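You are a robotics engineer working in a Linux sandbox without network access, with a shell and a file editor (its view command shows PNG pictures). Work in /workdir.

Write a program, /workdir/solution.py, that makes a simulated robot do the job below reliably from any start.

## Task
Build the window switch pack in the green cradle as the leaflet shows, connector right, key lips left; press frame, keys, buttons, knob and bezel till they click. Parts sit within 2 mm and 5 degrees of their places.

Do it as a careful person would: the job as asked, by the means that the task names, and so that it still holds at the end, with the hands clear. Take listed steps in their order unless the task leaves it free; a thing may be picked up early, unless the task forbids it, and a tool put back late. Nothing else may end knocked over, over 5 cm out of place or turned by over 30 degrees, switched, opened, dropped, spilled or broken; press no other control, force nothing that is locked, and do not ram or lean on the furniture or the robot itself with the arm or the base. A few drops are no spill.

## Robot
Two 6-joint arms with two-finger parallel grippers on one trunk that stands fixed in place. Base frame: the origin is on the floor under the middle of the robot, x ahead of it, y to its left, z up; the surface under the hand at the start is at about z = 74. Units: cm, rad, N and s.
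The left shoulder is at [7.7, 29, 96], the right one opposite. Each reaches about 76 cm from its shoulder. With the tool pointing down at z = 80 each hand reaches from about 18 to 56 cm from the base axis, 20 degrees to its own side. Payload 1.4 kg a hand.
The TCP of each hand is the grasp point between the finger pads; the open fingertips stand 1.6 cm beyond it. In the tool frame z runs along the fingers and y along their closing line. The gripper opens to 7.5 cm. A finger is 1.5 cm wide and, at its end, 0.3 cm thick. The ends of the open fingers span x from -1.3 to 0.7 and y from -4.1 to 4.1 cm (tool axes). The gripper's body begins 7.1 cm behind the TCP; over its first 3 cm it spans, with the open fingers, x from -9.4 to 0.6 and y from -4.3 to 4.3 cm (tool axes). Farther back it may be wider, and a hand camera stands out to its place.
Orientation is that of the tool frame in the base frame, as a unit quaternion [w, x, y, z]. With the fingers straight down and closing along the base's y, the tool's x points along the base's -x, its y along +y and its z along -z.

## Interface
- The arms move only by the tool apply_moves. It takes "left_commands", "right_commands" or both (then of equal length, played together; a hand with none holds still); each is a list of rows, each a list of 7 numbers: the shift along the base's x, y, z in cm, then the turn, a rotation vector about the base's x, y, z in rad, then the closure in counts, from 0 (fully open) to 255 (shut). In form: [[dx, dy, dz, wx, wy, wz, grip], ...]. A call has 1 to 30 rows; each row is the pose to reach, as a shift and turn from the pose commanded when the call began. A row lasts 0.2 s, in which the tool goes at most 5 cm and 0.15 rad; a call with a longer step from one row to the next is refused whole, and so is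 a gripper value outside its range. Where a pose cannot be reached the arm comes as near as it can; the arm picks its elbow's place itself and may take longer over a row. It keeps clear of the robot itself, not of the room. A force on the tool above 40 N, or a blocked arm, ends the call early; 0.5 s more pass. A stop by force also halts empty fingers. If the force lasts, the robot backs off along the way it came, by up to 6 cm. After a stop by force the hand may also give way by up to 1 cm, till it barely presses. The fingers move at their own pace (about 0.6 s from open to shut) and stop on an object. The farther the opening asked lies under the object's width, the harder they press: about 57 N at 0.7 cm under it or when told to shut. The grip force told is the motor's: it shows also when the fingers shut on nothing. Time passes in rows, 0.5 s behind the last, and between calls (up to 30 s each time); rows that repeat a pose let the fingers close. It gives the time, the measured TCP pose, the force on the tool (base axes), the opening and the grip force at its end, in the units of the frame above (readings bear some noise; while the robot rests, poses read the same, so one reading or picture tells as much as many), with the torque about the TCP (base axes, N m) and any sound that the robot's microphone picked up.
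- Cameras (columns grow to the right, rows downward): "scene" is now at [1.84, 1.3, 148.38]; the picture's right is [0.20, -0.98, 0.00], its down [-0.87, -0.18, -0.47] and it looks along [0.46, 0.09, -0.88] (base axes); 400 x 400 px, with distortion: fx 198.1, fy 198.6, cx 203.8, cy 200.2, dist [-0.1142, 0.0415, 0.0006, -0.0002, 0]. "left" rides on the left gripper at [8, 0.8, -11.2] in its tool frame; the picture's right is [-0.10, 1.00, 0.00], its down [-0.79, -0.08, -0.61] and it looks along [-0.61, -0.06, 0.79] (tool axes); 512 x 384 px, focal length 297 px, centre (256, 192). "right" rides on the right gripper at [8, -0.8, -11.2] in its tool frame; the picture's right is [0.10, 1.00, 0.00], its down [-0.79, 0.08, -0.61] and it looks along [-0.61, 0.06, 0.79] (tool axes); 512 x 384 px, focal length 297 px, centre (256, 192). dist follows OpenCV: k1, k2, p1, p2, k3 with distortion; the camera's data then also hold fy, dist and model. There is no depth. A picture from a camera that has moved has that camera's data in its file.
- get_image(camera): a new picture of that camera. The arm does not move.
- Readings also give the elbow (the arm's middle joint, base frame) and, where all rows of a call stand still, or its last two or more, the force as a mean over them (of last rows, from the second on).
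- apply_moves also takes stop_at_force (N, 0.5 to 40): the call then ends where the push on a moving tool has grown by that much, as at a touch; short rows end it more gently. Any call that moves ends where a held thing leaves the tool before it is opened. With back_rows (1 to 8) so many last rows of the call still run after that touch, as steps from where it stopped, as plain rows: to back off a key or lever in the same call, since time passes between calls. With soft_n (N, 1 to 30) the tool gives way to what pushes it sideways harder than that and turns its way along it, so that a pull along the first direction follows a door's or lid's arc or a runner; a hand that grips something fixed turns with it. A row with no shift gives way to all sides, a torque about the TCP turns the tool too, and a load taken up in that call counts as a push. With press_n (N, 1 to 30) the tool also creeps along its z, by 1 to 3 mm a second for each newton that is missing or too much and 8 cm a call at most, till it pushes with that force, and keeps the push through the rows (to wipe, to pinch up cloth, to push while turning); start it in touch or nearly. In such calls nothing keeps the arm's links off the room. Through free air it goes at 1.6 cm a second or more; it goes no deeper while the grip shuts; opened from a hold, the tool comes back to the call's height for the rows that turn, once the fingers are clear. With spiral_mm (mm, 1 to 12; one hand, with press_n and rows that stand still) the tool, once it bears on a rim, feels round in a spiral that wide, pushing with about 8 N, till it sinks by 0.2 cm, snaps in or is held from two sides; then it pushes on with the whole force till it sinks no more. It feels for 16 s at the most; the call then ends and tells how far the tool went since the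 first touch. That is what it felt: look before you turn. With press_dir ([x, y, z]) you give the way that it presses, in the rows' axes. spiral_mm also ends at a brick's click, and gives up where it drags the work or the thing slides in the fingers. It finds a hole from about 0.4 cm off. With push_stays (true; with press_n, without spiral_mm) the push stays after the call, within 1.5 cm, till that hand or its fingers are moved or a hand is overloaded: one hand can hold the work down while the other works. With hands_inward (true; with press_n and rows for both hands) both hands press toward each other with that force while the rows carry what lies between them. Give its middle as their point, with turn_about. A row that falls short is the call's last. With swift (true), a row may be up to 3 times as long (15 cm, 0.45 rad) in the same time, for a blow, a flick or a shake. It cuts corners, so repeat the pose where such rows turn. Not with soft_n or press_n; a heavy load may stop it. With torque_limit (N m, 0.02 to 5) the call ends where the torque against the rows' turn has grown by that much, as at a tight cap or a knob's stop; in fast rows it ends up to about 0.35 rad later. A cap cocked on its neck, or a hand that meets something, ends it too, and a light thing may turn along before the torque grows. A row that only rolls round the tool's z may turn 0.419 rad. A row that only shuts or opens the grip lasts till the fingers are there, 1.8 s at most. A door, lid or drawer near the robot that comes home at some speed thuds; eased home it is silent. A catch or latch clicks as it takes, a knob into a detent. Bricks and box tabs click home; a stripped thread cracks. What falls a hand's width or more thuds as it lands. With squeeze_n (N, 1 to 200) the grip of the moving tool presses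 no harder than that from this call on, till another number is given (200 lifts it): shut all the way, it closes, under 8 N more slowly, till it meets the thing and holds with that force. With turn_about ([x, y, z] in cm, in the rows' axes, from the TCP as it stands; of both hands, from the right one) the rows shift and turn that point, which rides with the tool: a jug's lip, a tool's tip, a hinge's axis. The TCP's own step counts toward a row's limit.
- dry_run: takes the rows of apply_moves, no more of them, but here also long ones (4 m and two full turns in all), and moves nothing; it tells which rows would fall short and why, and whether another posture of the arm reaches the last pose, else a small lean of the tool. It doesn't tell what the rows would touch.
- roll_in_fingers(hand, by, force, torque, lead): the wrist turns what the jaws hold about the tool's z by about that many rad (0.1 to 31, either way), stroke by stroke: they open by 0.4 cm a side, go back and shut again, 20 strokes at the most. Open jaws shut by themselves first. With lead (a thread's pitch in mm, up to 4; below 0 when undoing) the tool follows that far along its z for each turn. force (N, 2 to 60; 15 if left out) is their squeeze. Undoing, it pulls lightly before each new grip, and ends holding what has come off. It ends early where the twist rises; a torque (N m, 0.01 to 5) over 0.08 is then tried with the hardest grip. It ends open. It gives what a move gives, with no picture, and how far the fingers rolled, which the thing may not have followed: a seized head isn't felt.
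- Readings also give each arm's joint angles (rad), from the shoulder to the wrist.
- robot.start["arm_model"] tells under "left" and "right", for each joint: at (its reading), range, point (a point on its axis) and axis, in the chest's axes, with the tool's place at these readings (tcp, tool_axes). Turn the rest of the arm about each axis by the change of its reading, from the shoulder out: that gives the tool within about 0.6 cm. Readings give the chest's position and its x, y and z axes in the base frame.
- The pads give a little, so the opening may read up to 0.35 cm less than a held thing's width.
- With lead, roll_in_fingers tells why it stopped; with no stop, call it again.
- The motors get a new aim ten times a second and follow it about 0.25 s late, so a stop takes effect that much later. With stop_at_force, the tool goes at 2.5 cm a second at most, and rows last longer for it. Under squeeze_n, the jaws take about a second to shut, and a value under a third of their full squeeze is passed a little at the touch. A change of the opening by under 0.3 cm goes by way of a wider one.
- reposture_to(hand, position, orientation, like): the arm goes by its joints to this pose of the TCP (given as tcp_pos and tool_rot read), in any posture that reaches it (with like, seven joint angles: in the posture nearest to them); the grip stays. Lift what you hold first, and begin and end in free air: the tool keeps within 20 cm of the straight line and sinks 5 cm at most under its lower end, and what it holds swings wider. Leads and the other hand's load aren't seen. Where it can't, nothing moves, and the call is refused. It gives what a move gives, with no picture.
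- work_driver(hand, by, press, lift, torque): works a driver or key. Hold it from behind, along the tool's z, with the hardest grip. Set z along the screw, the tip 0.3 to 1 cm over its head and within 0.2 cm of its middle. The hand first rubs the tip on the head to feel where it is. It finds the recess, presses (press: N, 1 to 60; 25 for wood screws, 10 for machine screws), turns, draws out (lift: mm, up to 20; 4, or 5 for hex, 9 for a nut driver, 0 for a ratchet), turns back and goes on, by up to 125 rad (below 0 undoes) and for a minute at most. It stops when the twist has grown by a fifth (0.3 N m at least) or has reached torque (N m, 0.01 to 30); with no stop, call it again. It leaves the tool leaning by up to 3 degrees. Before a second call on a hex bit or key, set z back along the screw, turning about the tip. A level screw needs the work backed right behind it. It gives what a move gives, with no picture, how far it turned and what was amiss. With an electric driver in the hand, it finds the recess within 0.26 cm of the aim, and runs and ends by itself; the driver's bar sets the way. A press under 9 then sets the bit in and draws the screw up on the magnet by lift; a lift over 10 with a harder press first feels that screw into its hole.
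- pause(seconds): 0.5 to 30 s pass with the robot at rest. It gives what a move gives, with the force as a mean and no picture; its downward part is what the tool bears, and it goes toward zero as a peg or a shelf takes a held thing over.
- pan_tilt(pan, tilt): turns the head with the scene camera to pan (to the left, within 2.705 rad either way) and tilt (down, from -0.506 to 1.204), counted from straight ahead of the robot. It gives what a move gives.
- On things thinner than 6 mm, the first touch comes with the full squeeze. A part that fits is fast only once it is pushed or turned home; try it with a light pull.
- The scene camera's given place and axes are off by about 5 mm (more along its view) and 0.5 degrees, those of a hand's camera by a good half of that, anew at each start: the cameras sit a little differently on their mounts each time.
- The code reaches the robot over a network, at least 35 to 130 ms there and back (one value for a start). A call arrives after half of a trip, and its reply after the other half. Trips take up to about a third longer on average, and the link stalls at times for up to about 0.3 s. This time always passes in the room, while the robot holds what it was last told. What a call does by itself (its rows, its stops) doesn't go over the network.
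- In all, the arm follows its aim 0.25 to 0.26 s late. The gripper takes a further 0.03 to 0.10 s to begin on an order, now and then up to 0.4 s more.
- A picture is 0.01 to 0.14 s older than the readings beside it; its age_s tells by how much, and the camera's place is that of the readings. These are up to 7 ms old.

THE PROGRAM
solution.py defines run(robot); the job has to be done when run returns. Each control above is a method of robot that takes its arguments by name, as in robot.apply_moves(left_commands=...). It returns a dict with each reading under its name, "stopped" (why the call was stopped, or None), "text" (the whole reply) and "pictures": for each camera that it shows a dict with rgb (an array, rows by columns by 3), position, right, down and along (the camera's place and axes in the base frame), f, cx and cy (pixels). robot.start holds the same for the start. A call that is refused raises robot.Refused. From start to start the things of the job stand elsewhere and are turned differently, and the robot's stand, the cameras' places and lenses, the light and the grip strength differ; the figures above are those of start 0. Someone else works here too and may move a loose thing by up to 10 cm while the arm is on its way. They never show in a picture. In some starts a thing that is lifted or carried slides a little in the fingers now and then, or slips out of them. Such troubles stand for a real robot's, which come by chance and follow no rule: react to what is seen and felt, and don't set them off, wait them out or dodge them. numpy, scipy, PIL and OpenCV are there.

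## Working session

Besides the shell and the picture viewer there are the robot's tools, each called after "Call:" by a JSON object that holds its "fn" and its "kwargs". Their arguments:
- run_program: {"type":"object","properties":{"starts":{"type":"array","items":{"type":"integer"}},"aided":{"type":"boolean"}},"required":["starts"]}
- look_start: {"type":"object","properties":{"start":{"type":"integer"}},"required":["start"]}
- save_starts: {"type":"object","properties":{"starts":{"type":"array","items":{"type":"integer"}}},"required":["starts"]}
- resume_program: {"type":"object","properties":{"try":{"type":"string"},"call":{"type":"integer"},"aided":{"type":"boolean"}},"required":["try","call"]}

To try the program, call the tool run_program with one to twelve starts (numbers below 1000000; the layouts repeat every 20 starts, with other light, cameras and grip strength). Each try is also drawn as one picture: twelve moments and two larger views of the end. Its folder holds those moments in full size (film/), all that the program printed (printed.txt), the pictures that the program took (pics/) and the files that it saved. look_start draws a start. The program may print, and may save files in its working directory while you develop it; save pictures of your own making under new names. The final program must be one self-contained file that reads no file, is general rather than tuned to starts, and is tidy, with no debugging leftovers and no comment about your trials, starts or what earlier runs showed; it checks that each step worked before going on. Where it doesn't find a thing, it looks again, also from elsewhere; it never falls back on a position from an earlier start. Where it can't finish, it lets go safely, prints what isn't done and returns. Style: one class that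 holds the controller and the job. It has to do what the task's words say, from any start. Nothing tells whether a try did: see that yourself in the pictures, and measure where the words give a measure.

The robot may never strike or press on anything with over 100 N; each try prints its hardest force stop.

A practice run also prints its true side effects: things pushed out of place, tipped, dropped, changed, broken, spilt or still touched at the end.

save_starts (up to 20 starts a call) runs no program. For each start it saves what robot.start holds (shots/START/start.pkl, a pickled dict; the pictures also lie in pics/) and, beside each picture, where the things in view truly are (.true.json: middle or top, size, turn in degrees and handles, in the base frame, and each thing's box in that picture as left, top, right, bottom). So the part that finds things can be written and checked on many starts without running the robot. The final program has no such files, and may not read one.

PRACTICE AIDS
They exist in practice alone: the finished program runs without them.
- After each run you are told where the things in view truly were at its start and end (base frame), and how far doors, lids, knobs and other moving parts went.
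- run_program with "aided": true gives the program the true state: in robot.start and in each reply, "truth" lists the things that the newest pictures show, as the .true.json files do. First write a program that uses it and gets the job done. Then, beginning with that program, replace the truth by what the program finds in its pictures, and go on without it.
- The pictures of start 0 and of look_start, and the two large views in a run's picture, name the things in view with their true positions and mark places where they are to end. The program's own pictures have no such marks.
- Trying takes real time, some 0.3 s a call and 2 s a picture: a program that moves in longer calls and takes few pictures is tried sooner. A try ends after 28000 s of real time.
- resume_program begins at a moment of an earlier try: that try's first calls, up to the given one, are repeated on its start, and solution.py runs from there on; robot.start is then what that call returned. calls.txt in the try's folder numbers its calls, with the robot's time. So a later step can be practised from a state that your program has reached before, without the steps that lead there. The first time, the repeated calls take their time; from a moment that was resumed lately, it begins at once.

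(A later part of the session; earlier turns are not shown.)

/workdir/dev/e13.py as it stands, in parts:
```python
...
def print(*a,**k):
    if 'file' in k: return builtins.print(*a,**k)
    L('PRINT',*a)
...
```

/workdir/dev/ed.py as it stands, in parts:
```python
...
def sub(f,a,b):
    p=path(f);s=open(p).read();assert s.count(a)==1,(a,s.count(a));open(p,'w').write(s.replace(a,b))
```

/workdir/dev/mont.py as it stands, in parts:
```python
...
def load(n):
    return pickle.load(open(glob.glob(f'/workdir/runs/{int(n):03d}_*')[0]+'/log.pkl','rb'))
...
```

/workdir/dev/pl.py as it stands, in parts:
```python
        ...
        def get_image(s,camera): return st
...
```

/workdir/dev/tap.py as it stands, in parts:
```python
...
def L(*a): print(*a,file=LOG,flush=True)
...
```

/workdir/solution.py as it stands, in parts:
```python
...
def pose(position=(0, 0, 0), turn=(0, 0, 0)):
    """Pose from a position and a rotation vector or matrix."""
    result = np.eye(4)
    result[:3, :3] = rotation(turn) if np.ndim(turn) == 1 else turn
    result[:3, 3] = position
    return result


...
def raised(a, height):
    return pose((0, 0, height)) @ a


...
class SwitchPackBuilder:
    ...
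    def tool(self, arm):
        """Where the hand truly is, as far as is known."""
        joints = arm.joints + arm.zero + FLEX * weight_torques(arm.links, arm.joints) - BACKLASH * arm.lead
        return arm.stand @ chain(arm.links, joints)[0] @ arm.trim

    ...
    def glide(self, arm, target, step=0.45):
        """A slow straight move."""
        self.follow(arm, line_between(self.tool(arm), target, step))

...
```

```bash
cd /workdir/dev && cat src/i_job.py; cat tap.py e13.py e14.py
```

```text
    # ---------------------------------------------------------------------------------------------------- handling

    def set_fingers(self, arm, opening):
        """Opens or shuts the fingers while friction holds the arm where it is."""
        arm.opening = opening
        self.send(arm, [arm.joints + 0.3 * arm.lead * self.friction(arm, arm.joints)] * 5)

    def aiming(self, arm, target, point, side, turn, lean):
        """The way a point of the hand goes per cm of height when the shoulder alone lifts it, and a measure for settle
        that tells how far from the target the hand would come down that way.
        """
        way = jacobian(arm.links, self.readings_for(arm, target), moved(target, point))[:3, 1]
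        measure = np.diag([1 / side, 1 / side, 0, 1 / lean, 1 / lean, 1 / turn])
        measure[:2, 2] = -way[:2] / way[2] / side
        return way / way[2], measure

    def sink(self, arm, point, height, tries=1):
        """Lowers a point of the hand to a height by the shoulder alone, which leaves the other joints where they are."""
        for _ in range(tries):
            place, shoulder = moved(self.tool(arm), point), np.eye(6)[1]
            depth = place[2] - height
            if depth < 0.1:
                break
            arm.lead[1] = 1
            start = arm.joints + arm.lead * self.friction(arm, arm.joints) * (0.5, 1, 0, 0.25, 0.5, 0.5)
            turn = -depth / jacobian(arm.links, arm.joints, place)[2, 1]
            self.send(arm, [start + shoulder * (0.85 * arm.drag[0] + turn * part) for part in [*eased(depth / 0.15), 1]])

    def press(self, arm, target, point, force, draw=(0, 0, 0)):
        """Moves straight to the target, bears down with a point of the hand, draws it along if asked to, and eases off.

        All joints give way evenly. Returns how far the point has stayed above its target.
        """
        path = [(tool, 0) for tool in line_between(self.tool(arm), target, 0.2)]
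        path += [(target, load) for load in np.linspace(0, force, 2 + int(force / 3))[1:]]
        path += [(tool, force) for tool in line_between(target, pose(draw) @ target, 0.4)[1:]]
        aims, last = [], arm.joints
        for tool, load in path:
            joints = self.readings_for(arm, tool)
            lever = jacobian(arm.links, joints, moved(tool, point))[2]
            arm.lead, last = np.clip(arm.lead + (joints - last) / 0.002, -1, 1), joints
            aims.append(joints + arm.lead * self.friction(arm, joints) * (0.5, 1, 1, 1, 0.5, 0.5) - lever * load / STIFFNESS)
        self.send(arm, aims)
        self.send(arm, [(aims[-1] + arm.joints) / 2, arm.joints])
        return (moved(self.tool(arm), point) - moved(target, point))[2]

    def lift_off(self, arm, height):
        self.glide(arm, raised(self.tool(arm), height), 0.7)

    def inspect(self, plan):
        """Brings the open hand over a part and looks at it from there; tells whether it lies as the plan assumes.

        Glare may spoil that look, so less is asked of a part that has been found anew where it was doubted.
        """
        arm, thing, planned = plan.arm, plan.thing, world(plan.thing)
        target = planned @ plan.grip
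        arm.opening, _ = self.finger_room(target, plan.width, self.besides(thing))
        self.travel(arm, raised(target, 2.6))
        thing.sigma = np.maximum(thing.sigma, leeway(thing.local, 0.3, 0.05))
        view, = self.look([arm], [thing])
        found_anew = any(norm((tool - target)[:3, 3]) < 1.5 for _, tool in self.failures)
        present = thing.share > (0.15 if found_anew else 0.5)
        if thing.kind in LONG and thing.share > 0.5:
            self.turn_right_way(view, thing)
        if not present:
            self.failures.append((arm, target))
            self.forget(thing, view)
        self.take_stock(view, thing)
        change = offset(planned, world(thing))
        return present and norm(change[:3]) < 1.2 and norm(change[3:]) < 0.3

    def pick(self, plan):
        """Takes the part that the hand is over, and lifts it."""
        arm, thing = plan.arm, plan.thing
        target = world(thing) @ plan.grip
        self.failures.append((arm, target))
        opening, room = self.finger_room(target, plan.width, self.besides(thing))
        top = moved(world(thing), box_corners(thing.shape))[:, 2].max()
        above = np.clip(top + 0.3 - moved(target, finger_points(0))[:, 2].min(), 0.6, 1.4)
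        way, measure = self.aiming(arm, target, FINGERTIP, np.clip(0.4 * room, 0.07, 0.2), 0.04, 0.05)
        arm.opening = opening
        for hover in (raised(target, above), pose(0.15 * way) @ target):
            self.glide(arm, hover)
            self.settle(arm, hover, FINGERTIP, measure, 3)
        self.sink(arm, FINGERTIP, moved(target, FINGERTIP)[2], 3)
        while_open = self.tool(arm)
        self.set_fingers(arm, 0)
        if not self.grips(arm, plan.width):
            self.set_fingers(arm, opening)
            self.lift_off(arm, 3)
            raise Setback(f"the fingers have not caught the {thing.kind}")
        self.take_hold(arm, plan, while_open)
        self.check_hold(arm, [arm])
        thing.gripped = thing.local
        self.lift_off(arm, 1.5)
        beneath = self.room[0].shape.high[0] + 1 - moved(self.tool(arm) @ thing.local, box_corners(thing.shape))[:, 0].min()
        if beneath > 0:
            self.glide(arm, pose((beneath, 0, 0)) @ self.tool(arm))
        if not self.grips(arm, plan.width):
            raise Setback(f"the {thing.kind} has slipped")
        self.failures.pop()

    def grips(self, arm, width):
        return abs(arm.gap + 0.1 - width) < 0.35

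    def take_hold(self, arm, plan, while_open):
        """Hangs the part on the hand, squared and centred by the fingers. The hand may have given way as they shut."""
        thing, jump = plan.thing, offset(while_open, self.tool(arm))
        thing.source = world(thing)
        found = inverse(while_open @ pose(jump[:3] / 2, jump[3:] / 2)) @ thing.source @ plan.grip
        shift = moved(found, FINGERTIP) * (1, 0, 1)
        thing.local = thing.prior = pose(shift, rotvec(found[:3, :3]) * (0, 1, 0)) @ pose(-FINGERTIP) @ inverse(plan.grip)
        squeezed = np.abs(thing.local[1, :3]) > 0.9
        thing.play = np.r_[np.where(squeezed, 0.03, 0.15 + norm(jump[:3]) / 2), np.where(squeezed, 0.04, 0.015)]
        thing.parent, thing.lit, thing.width, arm.held = arm.hand, thing.kind in LONG, plan.width, thing

    def check_hold(self, arm, arms, focus=(), looseness=1.0):
        """Measures how the part sits in the fingers."""
        thing = arm.held
        thing.sigma = thing.play * looseness
        if self.grips(arm, thing.width):
            self.look(arms, [thing, *focus])
        if not self.grips(arm, thing.width) or thing.share < 0.3 and thing.count > 10:
            raise Setback(f"the {thing.kind} has slipped")

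    def has_slid(self, arm):
        """Whether the hand's camera shows the part elsewhere than when it was gripped."""
        thing = arm.held
        then, now = (moved(place, (thing.shape.low + thing.shape.high) / 2) for place in (thing.gripped, thing.local))
        aside = norm(np.cross(now - then, unit(then - arm.mount.local[:3, 3])))
        return aside > 0.15 or norm(offset(thing.gripped, thing.local)[3:]) > 0.12

    def let_go(self, arm):
        """Opens the fingers as far as there is room and lifts the hand; the part belongs to the bench again."""
        thing, arm.held = arm.held, None
        thing.parent, thing.local = self.bench, inverse(self.bench.local) @ self.tool(arm) @ thing.local
        thing.lit, thing.play = True, 0
        self.set_fingers(arm, self.finger_room(self.tool(arm), thing.width, self.besides(thing))[0])
        self.lift_off(arm, 3)

    def put_down(self, arm, rest):
        """Puts the held part down for a new grip."""
        thing = arm.held
        target = rest @ inverse(thing.local)
        self.travel(arm, raised(target, 1.5))
        self.check_hold(arm, [arm])
        corners = moved(thing.local, box_corners(thing.shape))
        ground = moved(rest, box_corners(thing.shape))[:, 2].min()
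        self.glide(arm, raised(target, ground + 0.1 - moved(target, corners)[:, 2].min()), 0.3)
        self.sink(arm, corners[moved(self.tool(arm), corners)[:, 2].argmin()], ground - 0.15)
        self.let_go(arm)
        thing.local = inverse(self.bench.local) @ pose((*world(thing)[:2, 3], rest[2, 3]), rest[:3, :3])
        thing.shape, thing.sigma = SHAPES[thing.kind], leeway(thing.local, 0.3, 0.08)
        self.take_stock(*self.look([arm], [thing]))

    def way_home(self, thing):
        """The level way from a thing to the nearer shoulder."""
        return min(((arm.links.base - world(thing)[:3, 3]) * (1, 1, 0) for arm in self.arms), key=norm)

    def draw_nearer(self, thing):
        """Slides a part that lies too far away for a grip over the mat, with a fingertip behind it or in a window."""
        middle, outward = moved(world(thing), (thing.shape.low + thing.shape.high) / 2), -unit(self.way_home(thing))
        edges = moved(world(thing), thing.shape.mids)
        in_line = edges[np.abs(np.cross(edges - middle, outward)[:, 2]) < 0.5]
        spots = [middle + outward * (((in_line - middle) @ outward).max() + beyond) for beyond in (1, 0.6, 0.3)]
        if thing.kind == "bezel":
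            spots = sorted(moved(world(thing), [(side * KEY_COLUMN, 0, 0) for side in BOTH]), key=outward.dot)

        def room(draw):
            return min(1.5, distance_to(self.besides(thing), edges + np.linspace(0.1, 1, 10)[:, None, None] * draw).min())

        draws = [rotation((0, 0, turn)) @ outward * -length
                 for length in (norm(self.way_home(thing)) - FAR + 5, 4) for turn in (0, 0.3, -0.3)]
        for spot in spots:
            if self.tap(np.array([*spot[:2], edges[:, 2].max()]), 3.5, max(draws, key=room)):
                return
        raise Setback(f"the {thing.kind} is out of reach")

    def fetch(self, step):
        """Gets a part for the step into a hand, held so that it can be built in. Returns that arm."""
        def candidates():
            return [thing for thing in self.things if self.is_loose(thing) and thing.kind == step.kind]

        for _ in range(8):
            if not self.search(candidates):
                raise Setback(f"no {step.kind} is to be seen")
            plan = min((self.plan(thing, step) for thing in candidates()), key=lambda plan: plan.cost)
            if plan.cost > 9 and norm(self.way_home(plan.thing)) > FAR:
                self.forget(plan.thing)
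                self.draw_nearer(plan.thing)
            elif np.isinf(plan.cost):
                self.forget(plan.thing)
                raise Setback(f"the {step.kind} is out of reach")
            elif self.inspect(plan):
                self.pick(plan)
                if plan.rest is None:
                    return plan.arm
                self.put_down(plan.arm, plan.rest)
        raise Setback(f"no good grip on the {step.kind}")

    # ---------------------------------------------------------------------------------------------------- building

    def watch(self, worker, point):
        """Brings the other hand's camera to where it sees a point under the worker's hand from the side."""
        arm, tool = self.other(worker), self.tool(worker)
        tools, sights, cost = self.vantages(arm, point, 20, (256, 105), 15000)
        here = self.tool(arm)
        eye = here @ arm.mount.local
        pixel, depth = project(Record(focal=297, centre=np.array([256, 192])), point, eye)
        if depth > 0 and (np.abs(pixel - (256, 100)) < (190, 55)).all():
            tools, sights = np.concatenate([tools, [here]]), np.vstack([sights, unit(eye[:3, 3] - point)])
            cost = np.r_[cost, 8 * np.log(norm(eye[:3, 3] - point) / 20) ** 2 - 0.3]
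        centres, radii = self.outline(worker, raised(tool, -1.5))
        along = np.clip(sights @ (centres - point).T, 0, 25)
        blocked = (radii - norm(point + sights[:, None] * along[..., None] - centres))[:, radii > 1.7].max(1)
        room = np.min([self.separation(arm, tools, raised(tool, rise)) for rise in (-2.5, 3)], axis=0)
        own_sight = unit(moved(tool, worker.mount.local[:3, 3]) - point)
        cost = (cost + np.maximum(2 - room, 0) ** 2 + np.maximum(blocked + 1, 0) + 3 * (sights @ own_sight) ** 4
                + 8 * np.maximum(0.5 - sights[:, 2], 0))
        for vantage in tools[np.argsort(cost)[:15]]:
            if np.array_equal(vantage, here) and arm.opening == NARROW:
                return
            if self.is_clear(arm, vantage):
                arm.opening = NARROW
                return self.travel(arm, vantage, insist=True)

    def seated_tool(self, arm, step, height=0.0):
        """The hand's pose in which the held part is so high over its place."""
        return raised(self.seat(step), height) @ inverse(arm.held.local)

    def align(self, arm, step, scatter):
        """Brings the held part just over its place by what both cameras show, and lowers it until it should be caught.

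        After a miss, scatter (cm) makes it aim a little differently.
        """
        thing, guides = arm.held, [self.cradle, self.base_of(step)]
        aside = pose((*self.random.normal(0, scatter, 2), 0))
        self.watch(arm, self.seat(step)[:3, 3] + (0, 0, step.entry))
        self.check_hold(arm, self.arms, guides)
        if self.has_slid(arm) and self.setbacks < 3 or self.reach(arm, self.seated_tool(arm, step))[1] < 0:
            raise Setback(f"the {thing.kind} has slid in the fingers")
        thing.prior = thing.local
        way, measure = self.aiming(arm, self.seated_tool(arm, step, step.entry), thing.local[:3, 3], 0.05,
                                   *((0.009, 0.03) if step.kind in LONG else (0.04, 0.07)))
        for round_number in range(6):
            hover, point = aside @ pose(0.35 * way) @ self.seated_tool(arm, step, step.entry), thing.local[:3, 3]
            miss = moved(hover, point) - moved(self.tool(arm), point)
            if round_number and self.settle(arm, hover, point, measure, 0) < 1.1 + 0.15 * round_number:
                break
            if miss[2] > 0.3:
                self.lift_off(arm, miss[2] + 0.7)
            if norm(miss) > 0.5 or miss[2] > 0.3:
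                self.glide(arm, hover, 0.3)
            self.settle(arm, hover, point, measure, 4)
            self.check_hold(arm, self.arms, guides, 0.3)
        self.sink(arm, thing.local[:3, 3], self.seat(step)[2, 3] + step.entry - 0.2)

    def insert(self, arm, step):
        """Sets the held part into its place, presses it till it clicks if it is to, and lets it go."""
        arm.held.shape = SHAPES.get("lifted " + step.kind, arm.held.shape)
        self.travel(arm, self.seated_tool(arm, step, step.entry + 1.8))
        for attempt in range(4):
            self.align(arm, step, 0.03 * attempt)
            for force in (1, 5, 10, 16):
                high = self.press(arm, self.seated_tool(arm, step), arm.held.local[:3, 3], force)
                entered = high < 0.65 * step.entry
                if self.has_clicked(step) if step.clicks else entered:
                    return self.let_go(arm)
                if force > 1 and not entered:
                    break
            if entered:
                return self.let_go(arm)
            self.lift_off(arm, step.entry + 1.5 - min(high, step.entry))
        raise Setback(f"the {step.kind} does not go in")

    def has_clicked(self, step):
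        """Whether a click has been heard for each part that needs one, up to this step, and none has popped out since."""
        return self.snaps - self.pops >= sum(thing.step.clicks for thing in self.built) + step.clicks

    def tap(self, spot, force, draw=(0, 0, 0)):
        """Presses on a spot with the shut fingers, and tells whether it was within reach.

        To draw a far thing along, the hand may lie low and on its side.
        """
        pitches, rolls = (range(30, 70, 3), range(-60, 61, 15)) if any(draw) else (range(0, 46, 5), [0])
        yaws, pitches, rolls = np.radians(list(itertools.product(range(0, 360, 5), pitches, rolls))).T
        turns = tool_turn(yaws, pitches) @ [rotation((0, 0, roll)) for roll in rolls]
        tips = np.c_[-np.clip(turns[:, 2, :2] / 0.3, -1, 1) * (0.4, 0.2), np.full(len(turns), FINGER_END)]
        tools = np.array([pose(spot - turn @ tip, turn) for turn, tip in zip(turns, tips)])

        def crowding(_, k):
            points = moved(tools[k], finger_points(0))
            return 4 * max(0.5 - distance_to(self.things, points[points[:, 2] > spot[2] + 0.5]).min(), 0)

        flatness = 8 * any(draw) * (1 + turns[:, 2, 2])
        cost, (side, k) = cheapest(np.array([self.posture_costs(arm, tools) + flatness for arm in self.arms]), crowding)
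        if np.isinf(cost):
            return False
        arm, hover = self.arms[side], raised(tools[k], 0.6)
        arm.opening = 0
        self.travel(arm, raised(hover, 1.6))
        self.look([arm])
        self.glide(arm, hover)
        self.settle(arm, hover, tips[k], np.diag([7, 7, 0, 10, 10, 10]), 3)
        self.press(arm, raised(tools[k], -0.1), tips[k], force, draw)
        self.glide(arm, raised(self.tool(arm), 1.5) @ pose((0, 0, -1.5)))
        return True

    def seat_error(self, thing, step):
        """Looks at a part that should be in its place; returns how far from it its corners are, or None if it is not seen."""
        seat = self.seat(step)
        thing.local, thing.sigma = inverse(self.bench.local) @ seat, np.array([0.13, 0.13, 0.3, 0.05, 0.04, 0.03])
        self.look(self.arms, [thing, self.cradle])
        corners = box_corners(thing.shape)
        return moved(inverse(seat) @ world(thing), corners) - corners if thing.share > 0.5 else None

    def secure(self, thing, step):
        """Makes sure that a part which was let go at its place is home, and presses it there if it is not."""
        def is_home():
            return self.has_clicked(step) if step.clicks else error[:, 2].mean() < 0.2 and error[:, 2].max() < 0.35

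        if step.clicks and self.has_clicked(step):
            return
        spots = PRESS_SPOTS[step.kind.split()[-1]]
        for force, spot in [*itertools.product((10, 20) if step.clicks else (3,), spots), (0, None)]:
            error = self.seat_error(thing, step)
            if error is None or norm(error[:, :2]).mean() > 0.3:
                break
            if force and not is_home():
                self.tap(moved(world(thing), spot), force)
            if is_home():
                return
        raise Setback(f"the {step.kind} is not home")

    def record(self, thing, step):
        """Makes a part that is home a piece of the pack, and drops what it covers from the map."""
        base, seat = self.base_of(step), self.seat(step)
        guides = any(later.base == step.kind for later in STEPS)
        thing.parent, thing.local, thing.step = base, inverse(world(base)) @ seat, step
        thing.sigma = np.array([0.03, 0.03, 0.01, 0.001, 0.001, 0.004]) if guides else None
        covered = [old for old in self.built if old.kind in ("board", "pad") and step.kind == "frame"
                   or old.kind == "pusher" and norm(old.step.seat[:2, 3] - step.seat[:2, 3]) < 0.1]
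        self.things = [other for other in self.besides(thing) if not among(other, covered)] + [thing]
        self.built.append(thing)

    def recover(self):
        """Takes the arms apart and empties the hands after a setback."""
        self.note(self.robot.pause(seconds=0.5))
        for arm in sorted(self.arms, key=lambda arm: arm.held is not None) * 2:
            if (arm.adrift or self.other(arm).adrift) and self.separation(arm, self.tool(arm)) < 3:
                with contextlib.suppress(Setback):
                    self.withdraw(arm)
        for arm in self.arms:
            thing = arm.held
            self.hand_nodes(arm)
            if thing and self.grips(arm, thing.width):
                rests = np.array([thing.source, *self.rests_for(thing)])
                tools = rests @ inverse(thing.local)
                costs = self.posture_costs(arm, tools) + 0.03 * norm((tools - self.tool(arm))[:, :3, 3])
                costs[0] += 3
                _, index = cheapest(costs, lambda n: self.crowding_cost(tools[n], thing.width, self.besides(thing)))
                self.put_down(arm, rests[index])
            elif thing:
                self.forget(thing)
                arm.held = None

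    def get_ready(self):
        for choice in (0, 1, 0, 2):
            try:
                self.find_bench(choice)
                return self.calibrate_arms()
            except Setback as setback:
                print(f"Looking again: {setback}.")
        raise Setback("the cradle was not found")

    def build_in(self, step):
        for self.setbacks in range(8):
            try:
                if self.setbacks:
                    self.recover()
                arm = self.fetch(step)
                thing = arm.held
                self.insert(arm, step)
                self.secure(thing, step)
                return self.record(thing, step)
            except (Setback, self.robot.Refused) as setback:
                print(f"Trying again: {setback}.")
        raise Setback(f"the {step.kind} could not be built in")

    def build(self):
        try:
            self.get_ready()
            for step in STEPS:
                self.build_in(step)
            print("The switch pack is built.")
        except (Setback, self.robot.Refused) as setback:
            print(f"Giving up: {setback}. Not done: {', '.join(step.kind for step in STEPS[len(self.built):])}.")
            with contextlib.suppress(Setback, self.robot.Refused):
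                self.recover()
        for arm in self.arms:
            with contextlib.suppress(Setback, self.robot.Refused):
                self.withdraw(arm)


# ======== DEV HARNESS
import pickle, time, traceback, re, os
LOG=open('log.txt','w')
np.set_printoptions(precision=2,suppress=True,linewidth=220)
def L(*a): print(*a,file=LOG,flush=True)
USUAL=re.compile(r"(left|right)_(tcp_pos|tool_rot|ft_force|mean force|torque|finger_gap|grip_force|joint angles|elbow)|stopped|text|time|chest|head pan|pictures|taken|truth|(left|right) joints allow")
class Tap:
    def __init__(s,robot):
        s.r=robot; s.start=robot.start; s.Refused=robot.Refused; s.n=0; s.f=open('calls.pkl','wb'); pickle.dump(('start',{},dict(robot.start)),s.f); s.t=0; s.odd=[]
    def mark(s,tag,**kw): pickle.dump(('mark',dict(kw,tag=tag),None),s.f); s.f.flush()
    def __getattr__(s,name):
        def call(**kw):
            s.n+=1
            out=getattr(s.r,name)(**kw); o=dict(out)
            o['pictures']={c:{**p,'rgb':None} for c,p in (out.get('pictures') or {}).items()}; o['n']=s.n
            pickle.dump((name,kw,o),s.f); s.f.flush(); s.t=out.get('time',s.t)
            if out.get('truth'): s.truth=out['truth']
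            odd={k:v for k,v in out.items() if not USUAL.match(k)}
            if out.get('stopped'): odd['stopped']=out['stopped']
            if odd and not (name=='dry_run' and not any('short' in k for k in odd)): L('   !',s.n,name,str(odd)[:300]); s.odd.append(odd)
            return out
        return call
NAMES={'dark grey housing':'housing','green circuit board':'board','silicone key pad':'pad','white guide frame':'frame','grey trim bezel':'bezel','orange pusher':'pusher','silver window key':'silver key','black window key':'black key','red push button':'red button','green push button':'green button','blue push button':'blue button','black mirror knob':'knob'}
def mm(a,b): return (offset(a,b)*[10,10,10,57.3,57.3,57.3]).round(1)
def desc(t): return f"{t.kind}@{t.local[:3,3].round(1)}{np.degrees(heading(t.local)):.0f}/{np.degrees(np.arccos(np.clip(t.local[2,2],-1,1))):.0f} s{t.share:.2f}x{t.count:.0f}"
class Dev(SwitchPackBuilder):
    def snapshot(s,tag,views):
        s.robot.mark(tag,n=s.robot.n,cams=[world(v) for v in views],bench=s.bench.local,mat=s.mat,leaflet=s.room[1].local,things=[dict(kind=t.kind,pose=world(t),share=t.share,count=t.count,sigma=t.sigma,held=t.parent is not s.bench,built=t.step is not None) for t in s.things],
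            arms=[dict(hand=a.hand.local,mount=a.mount.local,gap=a.gap if a.held else a.opening,zero=a.zero,joints=a.joints,lead=a.lead,opening=a.opening) for a in s.arms])
    def look(s,arms,focus=()):
        t=time.process_time(); v=super().look(arms,focus); s.snapshot('look',v)
        L(f' look#{s.robot.n} t={s.robot.t} cpu={time.process_time()-t:.1f}',*[f'{a.name[0]}{mm(np.eye(4),a.trim)}' for a in arms],' '.join(f"{'*'*among(t,focus)}{t.kind[:3]}{t.share:.2f}" for t in s.things if t.count and (among(t,focus) or t.share<.6)),*[f'held{mm(a.held.prior,a.held.local)}' for a in arms if a.held]); return v
    def plan(s,t,st):
        p=super().plan(t,st); L('plan',desc(t),p and (p.arm.name,round(-np.degrees(np.arcsin((world(t)@p.grip)[2,0]))),round(float(p.cost),1),p.rest is not None)); return p
    def settle(s,arm,target,point,m,tries=8):
        n=s.robot.n;e=lambda:((moved(s.tool(arm),point)-moved(target,point))*10).round(1);a=e();r=super().settle(arm,target,point,m,tries);L(f'   settle#{n}',a,*([s.robot.n-n,e()] if s.robot.n>n else []),round(r,1));return r
    def rel(s,arm,step): return mm(s.seat(step),s.tool(arm)@arm.held.local)
    def take_stock(s,view):
        t=time.process_time(); old=list(s.things); super().take_stock(view); s.snapshot('stock',[view])
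        for x in old:
            if not among(x,s.things): L('   - lost',desc(x))
        for x in s.things:
            if not among(x,old): L('   + new',desc(x),f"e{getattr(x,'error',0):.2f} m{getattr(x,'merit',0):.2f}")
        if time.process_time()-t>.2: L(f'   stock cpu={time.process_time()-t:.1f}')
import builtins
def print(*a,**k):
    if 'file' in k: return builtins.print(*a,**k)
    L('PRINT',*a)
class Dev2(Dev):
    def tr(s,th):
        c=[x for x in getattr(s.robot,'__dict__').get('truth',[]) if NAMES.get(x['name'])==th.kind]
        if c: x=min(c,key=lambda x:norm(x['centre']-world(th)[:3,3]));return x['centre'],x['yaw'],x['tilt'],x['foot_top_z']
    def build_in(s,step): L('=====',step.kind,s.robot.n,s.robot.t);s.step=step;return super().build_in(step)
    def align(s,arm,step,sc): super().align(arm,step,sc);L('sunk',s.robot.n,s.rel(arm,step))
    def press(s,arm,T,p,f,*a): r=super().press(arm,T,p,f,*a);L('press',f,s.robot.n,((moved(s.tool(arm),p)-moved(T,p))@s.bench.local[:3,:3]*10).round(1));return r
    def take_hold(s,arm,plan,w): super().take_hold(arm,plan,w);L('gap',s.robot.n,arm.gap,plan.width,mm(inverse(plan.grip),arm.held.local))
    def seat_error(s,th,st): e=super().seat_error(th,st);L('seat',mm(s.seat(st),world(th)),round(th.share,2),s.tr(th));return e
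    def tap(s,spot,*a): L('TAP',s.robot.n,spot,*a);return super().tap(spot,*a)
    def view_point(s,p,*a,**k): r=super().view_point(p,*a,**k);L('  view',moved(inverse(s.bench.local),p)[:2].round(),r and r.name);return r
    def survey(s,v,h): super().survey(v,h);s.robot.mark('survey',n=s.robot.n,clutter=s.clutter,promise=s.promise,bare=s.bare)
def run(robot):
    t=Tap(robot); b=Dev2(t)
    try: b.build();builtins.print(len(b.built),b.snaps,b.pops)
    except Exception: L(traceback.format_exc()); builtins.print('EXC',len(b.built))
def run(robot):
    t=Tap(robot); b=Dev2(t)
    try:
        b.get_ready()
        b.search(lambda: not set(b.missing())&{'silver key','black key','blue button','bezel'})
        for k in range(7):
            far=[x for x in b.things if b.is_loose(x) and norm(b.way_home(x))>67]
            if not far: break
            x=far[0];L('=====',x.kind,t.n,t.t);builtins.print(desc(x),norm(b.way_home(x)).round(1));b.forget(x)
            try: b.draw_nearer(x)
            except Setback as e: builtins.print(e)
            b.search(lambda: x.kind not in b.missing(),6)
    except Exception: L(traceback.format_exc()); builtins.print('EXC',len(b.built))
```

```bash
cd /workdir/dev && sed -n 228,270p src/g_see.py; cat sm.sh; cat lg.py show.py ed.py; cat lib.py | head -80
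```

```text
                kinds.remove(thing.kind)
        return kinds

    def take_stock(self, view, spared=None):
        """Forgets the things that the picture does not show where they were, and looks for those not known."""
        for thing in self.besides(spared):
            if (thing.share < 0.4 and thing.count >= 14 and self.is_loose(thing)
                    or thing.share < 0.3 and thing.count >= 60 and thing.kind in STANDS):
                self.forget(thing, view)
        self.spot_large(view, LONG + STANDS[:1])
        self.spot_large(view, STANDS[1:])
        self.chart(view, self.spot_small(view), 45)

    def is_loose(self, thing):
        return thing.step is None and thing.parent is self.bench and thing.kind not in STANDS + ["cradle"]

    def new_thing(self, kind, place, sigma=None):
        return node(inverse(self.bench.local) @ place, self.bench, SHAPES[kind], sigma, kind=kind, step=None, share=0, count=0, play=0)

    def refine(self, view, thing, reaches):
        result = fit([(view, thing)], [thing], view.scene, reaches)
        thing.share, thing.count = result.share[0], result.count[0]
        return thing

    def spot_large(self, view, kinds):
        """Adds the missing stands or flat parts of these kinds that the picture shows."""
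        if not set(kinds) & set(self.missing()):
            return
        hidden = silhouettes(view, [thing for thing in self.things if thing.kind not in STANDS + ["cradle"] * (kinds[0] in LONG)
                                    or thing.kind in STANDS and kinds[0] in STANDS])
        hidden |= ~self.on_mat(on_plane(view, np.indices(hidden.shape[::-1]).T, TABLE + 0.6), -3)
        middle, found = on_plane(view, np.array([256.0, 130]), TABLE), []
        for kind, place in flat_candidates(view, [kind for kind in kinds if kind in self.missing()], middle, 30, hidden):
            found.append(self.fit_large(view, kind, place))
        for thing in sorted(found, key=lambda thing: -thing.share):
            taken = any(norm(world(old)[:2, 3] - world(thing)[:2, 3]) < 2.5 for old in self.things if old.kind in kinds)
            in_view = sample(view.usable, project(view, moved(world(thing), thing.shape.mids))[0]).mean()
            plausible = thing.share > 0.7 and thing.count > 45 and in_view > 0.6 and self.on_mat(world(thing)[:3, 3], 1)
            if plausible and thing.kind in self.missing() and not taken:
                thing.sigma = leeway(thing.local, 0.2, 0.02, *[0.2, 0.03] * (thing.kind in LONG))
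                self.things.append(thing)
                view.scene.append(thing)

#!/bin/bash
# summary of a run's logs
r=$1; shift
for d in ${@:-$(ls -d /workdir/runs/${r}_start* | sed 's/.*start//')}; do echo "## $d"; grep -E "=====|PRINT|TAP|pop|thud|stopped|out of reach|Error" /workdir/runs/${r}_start$d/log.txt | sed -E 's/===== (.{3}).* ([0-9]+) ([0-9]+)\.[0-9]*/\1\2/; s/PRINT (Trying again: )?(the )?/! /; s/ +/ /g; s/TAP ([0-9]+).*/TAP\1/' | cut -c1-70 | uniq -c | sed -E 's/^ *1 //; s/^ *([0-9]+) /\1x /' | tr '\n' ' '; echo; done
"lg.py RUN START A B [width] [grep]: log lines between two call numbers"
import sys,re
r,s,a,b=sys.argv[1:5];w=int(sys.argv[5]) if len(sys.argv)>5 else 150;g=sys.argv[6] if len(sys.argv)>6 else '.';n=0
for l in open(f'/workdir/runs/{int(r):03d}_start{s}/log.txt'):
    m=re.match(r'\s*(?:look#|settle#|gap |sunk |press \d+ |TAP |! |===== [a-z ]+ )(\d+)',l)
    if m:n=int(m.group(1))
    if int(a)<=n<=int(b) and 'stock cpu' not in l and re.search(g,l): print(re.sub(r'(?<![0-9])0(?=[.][0-9])| t=\S+ cpu=\S+| e\d\.\d+ m\d\.\d+','',re.sub(r' +',' ',l.strip()).replace('[ ','[').replace('. ',' '))[:w])
"show.py run start call[:kind[:zoom]] ... : crops of the pictures of those looks, around the named (or held) thing; suffix + overlays edges"
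from lib import *
C=calls(rundir(sys.argv[1],sys.argv[2]),False);ims=[];S=int(os.environ.get('S',380))
for a in sys.argv[3:]:
    ov=a.endswith('+');a=a.rstrip('+').split(':');i=[i for i,c in enumerate(C) if c[0]=='mark' and c[1]['tag']=='look' and c[1]['n']>=int(a[0])][0];m=C[i][1]
    th=[t for t in m['things'] if (t['kind'].startswith(a[1]) if len(a)>1 and a[1] else t['held'] and not t['built'])];th=min(th,key=lambda t:norm(t['pose'][:3,3]-m['bench'][:3,3])-99*t['held']) if th else None
    for c,cam in zip(C[i-len(m['cams']):i],m['cams']):
        p=list(c[2]['pictures'].values())[0];im=cv2.imread(p['file']);v=Record(focal=p['f'],centre=np.array([255.5,191.5]))
        if th:
            sh=SHAPES[th['kind']];px,d=project(v,moved(th['pose'],(sh.low+sh.high)/2),cam);r=(float(a[2]) if len(a)>2 else norm(sh.high-sh.low)*.5+.8)*297/d
        else: px,r=np.array([256,192.]),256
        if th and (d<0 or not(0<px[0]<512 and 0<px[1]<384)): continue
        k=S/2/r;M=np.array([[-k,0,S/2+k*px[0]],[0,-k,S/2+k*px[1]]]);o=u8(cv2.warpAffine(im,M,(S,S),flags=cv2.INTER_CUBIC).astype(float),float(os.environ.get('G',.75)))
        if ov:
            v.local=cam;v.parent=None;v.usable=np.ones((384,512),np.float32);sc=[node(t['pose'],shape=SHAPES[t['kind']]) for t in m['things']]
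            for t in sc:
                q=probes(v,t,sc)
                for x,dd in zip(q.pixel,q.along) if q else []: cv2.line(o,*[tuple(((M@np.r_[x+s*dd*.22,1])*16).astype(int)) for s in(1,-1)],(0,0,255),1,cv2.LINE_AA,4)
        cv2.putText(o,str(m['n']),(3,15),0,.5,(0,255,255));ims.append(o)
w=min(len(ims),1560//S);ims+=[0*ims[0]]*(-len(ims)%w);cv2.imwrite('/tmp/m.png',np.vstack([np.hstack(ims[i:i+w]) for i in range(0,len(ims),w)]))
"tiny source editing helpers: put(file,text) replaces top-level defs / methods by name; sub(file,a,b)"
import re,glob
def path(f): return glob.glob(f'/workdir/dev/src/{f}*.py')[0] if len(f)==1 else f
def span(s,name,ind):
    m=re.search(rf'^{ind}def {name}\(',s,re.M)
    if not m: return None
    e=re.search(rf'\n\n+(?= {{0,{len(ind)}}}\S)',s[m.start():])
    return m.start(),(m.start()+e.start() if e else len(s.rstrip('\n')))
def put(f,text):
    p=path(f);s=open(p).read();text=text.strip('\n');ind=re.match(' *',text).group();last=None
    for d in re.split(rf'\n\n+(?={ind}def )',text):
        name=re.match(r' *def (\w+)',d).group(1);sp=span(s,name,ind);gap='\n\n' if ind else '\n\n\n'
        if sp: s=s[:sp[0]]+d+s[sp[1]:]
        elif last: e=span(s,last,ind)[1]; s=s[:e]+gap+d+s[e:]
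        else: s=s.rstrip('\n')+gap+d+'\n'
        last=name
    open(p,'w').write(s)
def drop(f,*names):
    p=path(f);s=open(p).read()
    for n in names:
        a,b=span(s,n,'') or span(s,n,'    '); s=s[:a].rstrip('\n')+s[b:]
    open(p,'w').write(s)
def sub(f,a,b):
    p=path(f);s=open(p).read();assert s.count(a)==1,(a,s.count(a));open(p,'w').write(s.replace(a,b))
import glob,pickle,sys,time,json,os
os.environ['OMP_NUM_THREADS']=os.environ['OPENBLAS_NUM_THREADS']='1'
SRC=''.join(open(f).read() for f in sorted(glob.glob('/workdir/dev/src/*.py')));open('/tmp/all.py','w').write(SRC)
exec(compile(SRC,'/tmp/all.py','exec'))
from mont import mont,crop
np.set_printoptions(precision=2,suppress=True,linewidth=190)
def rundir(n,s=None): return sorted(glob.glob(f'/workdir/runs/{int(n):03d}_start'+('*' if s is None else str(s))))[0]
def u8(im,gamma=1): return np.clip(255*(np.maximum(im,0)/255)**gamma,0,255).astype(np.uint8)
def draw(view,found,s=2,box=None,gamma=.7,flip=True):
    im=cv2.resize(u8(view.image,gamma),None,fx=s,fy=s,interpolation=cv2.INTER_CUBIC); allp=[]
    for p in found:
        if not p or p.view is not view: continue
        px=project(view,moved(world(p.thing),p.points))[0]; allp.append(px)
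        for a,d,m,w in zip(px,p.along,p.miss,p.score):
            c=(0,255,0) if abs(m)<.5 and w>.5 else (255,255,0) if abs(m)<1 and w>.5 else (255,0,0)
            cv2.line(im,tuple((((a-d*.25+.5)*s-.5)*16).astype(int)),tuple((((a+d*.25+.5)*s-.5)*16).astype(int)),c,1,cv2.LINE_AA,4)
    if box=='auto':
        P=np.vstack(allp); box=np.r_[np.maximum(P.min(0)-10,0),P.max(0)+10].astype(int)
    if box is not None: im=im[int(box[1]*s):int(box[3]*s),int(box[0]*s):int(box[2]*s)]
    return im[::-1,::-1].copy() if flip else im
def calls(d,pics=True):
    f=open(d+'/calls.pkl','rb');out=[];files=sorted(glob.glob(d+'/pics/*.png'),key=lambda x:int(os.path.basename(x).split('_')[0]))[3:]
    while True:
        try: c=pickle.load(f)
        except Exception: return out
        if c[0]=='get_image':
            for cam,p in c[2]['pictures'].items():
                p['file']=files.pop(0); assert cam in p['file']
                if pics: p['rgb']=cv2.imread(p['file'])[...,::-1]
        out.append(c)
def state(run,s,n):
    "builder with arms' readings after call n, and things of the last look"
    C=calls(rundir(run,s),False)
    class R: start=C[0][2]
    b=SwitchPackBuilder(R);b.C=C
    for c in C[1:]:
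        if c[0]=='mark': b.m=c[1]
        elif c[0]!='dry_run':
            if c[2]['n']>n: b.next=c;break
            if c[0]!='get_image': b.note(c[2])
    return b
def looks(run,s,pick=lambda m:True):
    "yields (mark, views, things, scene) with the logged poses"
    C=calls(rundir(run,s),False);gains={}
    for i,c in enumerate(C):
        if c[0]=='mark' and c[1]['tag']=='look' and pick(c[1]):
            m=c[1];things=[node(t['pose'],shape=SHAPES[t['kind']],kind=t['kind'],t=t) for t in m['things']];F=[];P=[]
            for t in things: t.lit=not t.t['held'] or t.t['built'] or t.kind in LONG
            for a in m['arms']:
                h=node(a['hand']);F+=[node(pose((0,sd*a['gap']/2,0)),h,f,kind='finger') for sd,f in zip(BOTH,FINGERS)];P.append(node(np.eye(4),h,PALM,kind='palm'))
            V=[]
            for g,cam in zip([x for x in C[max(i-6,0):i] if x[0]=='get_image'][-len(m['cams']):],m['cams']):
                (name,p),=g[2]['pictures'].items();v=picture_view({**p,'rgb':cv2.imread(p['file'])[...,::-1]},gains.get(name));gains[name]=v.gains
                v.local=v.prior=cam;v.usable[288:]=0;v.usable*=~silhouettes(v,F,2);v.name=name;v.cam=(run,s,name);v.truth=g[2].get('truth');V.append(v)
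            yield m,V,things,things+F+P
def rebuilt(run,s,pick=lambda m:True):
    "yields (builder, mark, views) as they were just after each look"
    C=calls(rundir(run,s),False)
    class R: start=C[0][2]
    for m,V,things,scene in looks(run,s,pick):
        b=SwitchPackBuilder(R);b.bench=node(m['bench']);b.mat=m['mat'];b.room=b.room[:1]+[node(m['leaflet'],b.bench,SHAPES['leaflet'])]
        hi=b.mat[1];b.room+=[node(np.eye(4),b.bench,shape_of([w],50)) for w in (block(hi[0]+1,hi[0]+30,-90,90,-1,90,MAT),block(-90,90,hi[1]+6,hi[1]+30,-1,90,MAT))]
        for t in things: t.local=t.prior=inverse(m['bench'])@t.local;t.parent=b.bench;t.share,t.count,t.sigma=t.t['share'],t.t['count'],t.t['sigma'];t.step=STEPS[0] if t.t['built'] else None;t.play=0
        b.things=things;b.cradle=things[0];b.built=[t for t in things if t.step]
        b.promise=b.nearness(b.bench.local[:3,3],30);b.clutter=0*b.promise;b.bare=b.promise>-1
        for a,h in zip(b.arms,m['arms']): a.zero,a.joints,a.lead,a.opening=h['zero'],h['joints'],h['lead'],h['opening'];a.gap=h['gap'];a.mount.local=h['mount'];a.stand=h['hand']@inverse(b.tool(a))
        for v in V: v.scene=list(scene)
        yield b,m,V
```

```bash
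cd /workdir/dev && grep -n "=====" -A30 ../runs/018_start0/log.txt | cut -c1-220 | head -70; ls ../runs/018_start0 ../runs/018_start0/pics | tail -40
```

```text
38:===== bezel 22 71.0
39-TAP 22 [71.86 -2.71 75.52] 3.5 [-3.   -2.64 -0.  ]
40- look#24 t=78.4 cpu=0.1 r[-0.6 -0.6 -0.  -0.   0.2 -0.2] 
41-   settle#25 [3.1 2.  3.2] 1 [1.1 0.  0.4] 0.8
42-press 3.5 28 [-13.5 -42.  -12.8]
43-  view [19. 11.] left
44- look#33 t=98.2 cpu=0.1 l[-0.4 -0.3 -0.8  0.1 -0.   0. ] 
45-   + new pusher@[26.5 -9.9 -0. ]36/0 s0.97x42 e0.81 m1.78
46-   stock cpu=10.7
47-  view [20.  1.] right
48- look#35 t=112.4 cpu=0.2 r[-0.6 -0.4  0.1 -0.1  0.   0.1] 
49-   stock cpu=9.4
50-  view [-15.  -8.] left
51- look#37 t=125.4 cpu=0.2 l[-0.4 -0.9  0.2 -0.1  0.  -0. ] 
52-   + new pad@[-18.5  -8.3   1.3]-4/0 s0.84x101 e0.00 m0.00
53-   + new green button@[-10.1 -17.9  -0. ]70/0 s1.00x32 e0.72 m1.88
54-   stock cpu=4.0
55-  view [10.  3.] left
56- look#39 t=132.3 cpu=0.2 l[ 0.7 -0.1 -0.   0.1 -0.1  0. ] 
57-   + new knob@[ 13.7 -16.6   0. ]48/0 s1.00x45 e0.77 m2.19
58-   stock cpu=8.2
59-  view [-15. -16.] right
60- look#44 t=151.2 cpu=0.4 r[-0.1 -1.1  0.1  0.1  0.1 -0. ] 
61-   + new frame@[-20.1 -15.5   1.2]-4/1 s0.81x260 e0.00 m0.00
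62-   + new rails@[-20.8  -3.8   0. ]180/0 s0.96x145 e0.00 m0.00
63-   + new rest@[-20.8 -16.3   0. ]180/0 s0.94x73 e0.00 m0.00
64-   stock cpu=1.8
65-  view [ 0. 20.] left
66- look#47 t=159.8 cpu=0.1 l[ 0.4 -0.8  0.2  0.2  0.  -0. ] 
67-   stock cpu=3.7
000_right.json
000_right.png
000_scene.json
000_scene.png
006_scene.json
006_scene.png
008_left.json
008_left.png
011_left.json
011_left.png
014_left.json
014_left.png
017_left.json
017_left.png
021_right.json
021_right.png
024_right.json
024_right.png
027_right.json
027_right.png
030_right.json
030_right.png
033_right.json
033_right.png
040_scene.json
040_scene.png
044_left.json
044_left.png
047_right.json
047_right.png
050_left.json
050_left.png
053_left.json
053_left.png
057_scene.json
057_scene.png
059_right.json
059_right.png
063_left.json
063_left.png
```

```bash
cd /workdir/dev && ls ../runs/018_start0 ../runs/018_start0/film; python3 -c "
import cv2,numpy as np
d='/workdir/runs/018_start0/pics/'
a=[cv2.imread(d+f) for f in ('033_right.png','044_left.png','047_right.png')]
cv2.imwrite('/tmp/m.png',np.hstack([x[::-1,::-1] for x in a]))
"
```

```text
../runs/018_start0:
calls.pkl
calls.txt
film
film.png
log.txt
pics
printed.txt
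solution.py

../runs/018_start0/film:
00_0s.png
01_6s.png
02_33s.png
03_40s.png
04_58s.png
05_71s.png
06_86s.png
07_95s.png
08_125s.png
09_132s.png
10_148s.png
11_160s.png
```

View /tmp/m.png

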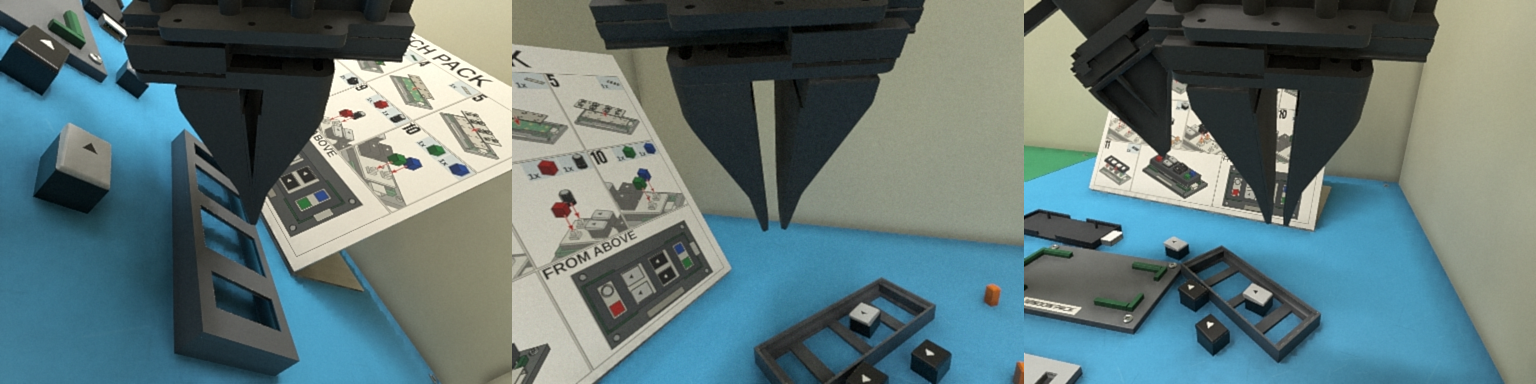

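```bash
cd /workdir/dev && sed -n 22,34p ../runs/018_start0/calls.txt | cut -c1-150; python3 -c "
import cv2,numpy as np,pickle
d='/workdir/runs/018_start0/film/'
a=[cv2.imread(d+f) for f in ('06_86s.png','07_95s.png')]
print(a[0].shape)
cv2.imwrite('/tmp/m.png',np.hstack(a))
T=pickle.load(open('truths.pkl','rb'))
for s in (0,4,15):
    print(s,[(k,v) for k,v in (T[s].items() if isinstance(T[s],dict) else [(x['name'],x) for x in T[s]]) if 'bezel' in k])
"; cat pl.py
```

```text
22 71.2 s get_image
23 78.4 s apply_moves
24 78.5 s get_image
25 80.1 s apply_moves
26 81.3 s apply_moves
27 85.9 s apply_moves
28 86.9 s apply_moves
29 89.3 s apply_moves
30 89.4 s get_image
31 94.7 s apply_moves
32 98.2 s apply_moves
33 98.3 s get_image
34 112.4 s apply_moves
(400, 640, 3)
0 [('grey trim bezel', {'name': 'grey trim bezel', 'centre': [71.0, 0.3, 74.7], 'size': [15.6, 5.7, 1.5], 'yaw': -67.0, 'tilt': 0, 'foot_top_z': [74.0, 75.5], 'kind': 'bezel'})]
4 [('grey trim bezel', {'name': 'grey trim bezel', 'centre': [72.4, 4.4, 74.7], 'size': [15.6, 5.7, 1.5], 'yaw': 128.0, 'tilt': 0, 'foot_top_z': [74.0, 75.5], 'box': [185, 173, 214, 192], 'kind': 'bezel'})]
15 [('grey trim bezel', {'name': 'grey trim bezel', 'centre': [71.0, 3.3, 74.7], 'size': [15.6, 5.7, 1.5], 'yaw': -44.0, 'tilt': 0, 'foot_top_z': [74.0, 75.5], 'box': [219, 137, 251, 160], 'kind': 'bezel'})]
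"planner check on the true layouts"
from lib import *
ALL=pickle.load(open('/workdir/dev/truths.pkl','rb'))
def layout(s):
    st=pickle.load(open(f'/workdir/shots/{s}/start.pkl','rb'))
    class R:
        start=st
        def get_image(s,camera): return st
    b=SwitchPackBuilder(R());b.withdraw=lambda a:0;b.find_bench(0)
    for t in ALL[int(s)%20]:
        k=t['kind'];sh=SHAPES[k];Rz=rotation((0,0,np.radians(t['yaw'])))
        if k=='pusher' and t['centre'][2]<74.6: Rz=Rz@ON_END
        P=pose(np.array(t['centre'])-Rz@(sh.low+sh.high)/2,Rz)
        if k not in('board','pad','frame'):P=resting(k,Rz,(*t['centre'][:2],74))
        b.things.append(b.new_thing(k,P))
    for k,p in(('rack',(0,-10.2,0)),('rails',(-21.1,-4,0)),('rest',(-20.6,-16.5,0))): b.things.append(b.new_thing(k,b.bench.local@pose(p)))
    b.bare=distance_to(b.things,b.cells())>1.5
    return b
if __name__=='__main__':
  for s in sys.argv[1:]:
    b=layout(s);out=[];t0=time.time()
    for t in list(b.things):
        if not b.is_loose(t):continue
        st=Record(**vars([x for x in STEPS if x.kind==t.kind][0]));st.base='cradle';d='';c=0;old=t.local
        for i in range(4):
            p=b.plan(t,st)
            if np.isinf(p.cost): d+='NONE';break
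            T=world(t)@p.grip;d+=f"{p.arm.name[0]}{-np.degrees(np.arcsin(T[2,0])):.0f}";c=p.cost if i==0 else c
            if p.rest is None:break
            t.local=inverse(b.bench.local)@p.rest
        t.local=old
        if 'NONE' in d or c>3.5: out.append(f"{t.kind[:3]}:{d}({c:.1f},{min(norm(world(t)[:2,3]-a.links.base[:2]) for a in b.arms):.0f})")
    print(s,b.bench.local[:2,3].round(),*out,f'{time.time()-t0:.0f}s',flush=True)
```

View /tmp/m.png

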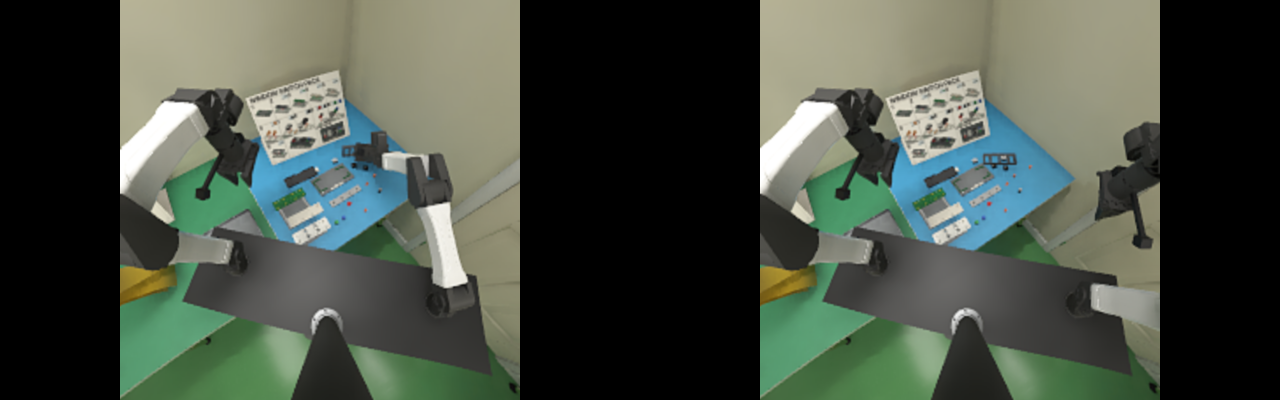

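```bash
cd /workdir/dev && python3 - <<'E'
from ed import *
sub('i','''        self.glide(arm, raised(self.tool(arm), 1.5) @ pose((0, 0, -1.5)))
''','''        self.glide(arm, raised(self.tool(arm), 0.3) @ pose((0, 0, -4 if any(draw) else -2.5)))
''')
E
cat > e15.py <<'E'
class Dev3(Dev2):
    film=False
    def press(s,*a):
        s.film=True;return super().press(*a)
    def tap(s,*a):
        r=super().tap(*a);s.film=False;return r
    def send(s,arm,aims):
        if not s.film: return super().send(arm,aims)
        for k in range(0,len(aims),4):
            super().send(arm,aims[k:k+4]);s.robot.get_image(camera=arm.name);L('film',s.robot.n)
Dev2=Dev3
E
cat src/*.py tap.py e13.py e15.py e14.py > ../solution.py
```

```text
(no output)
```

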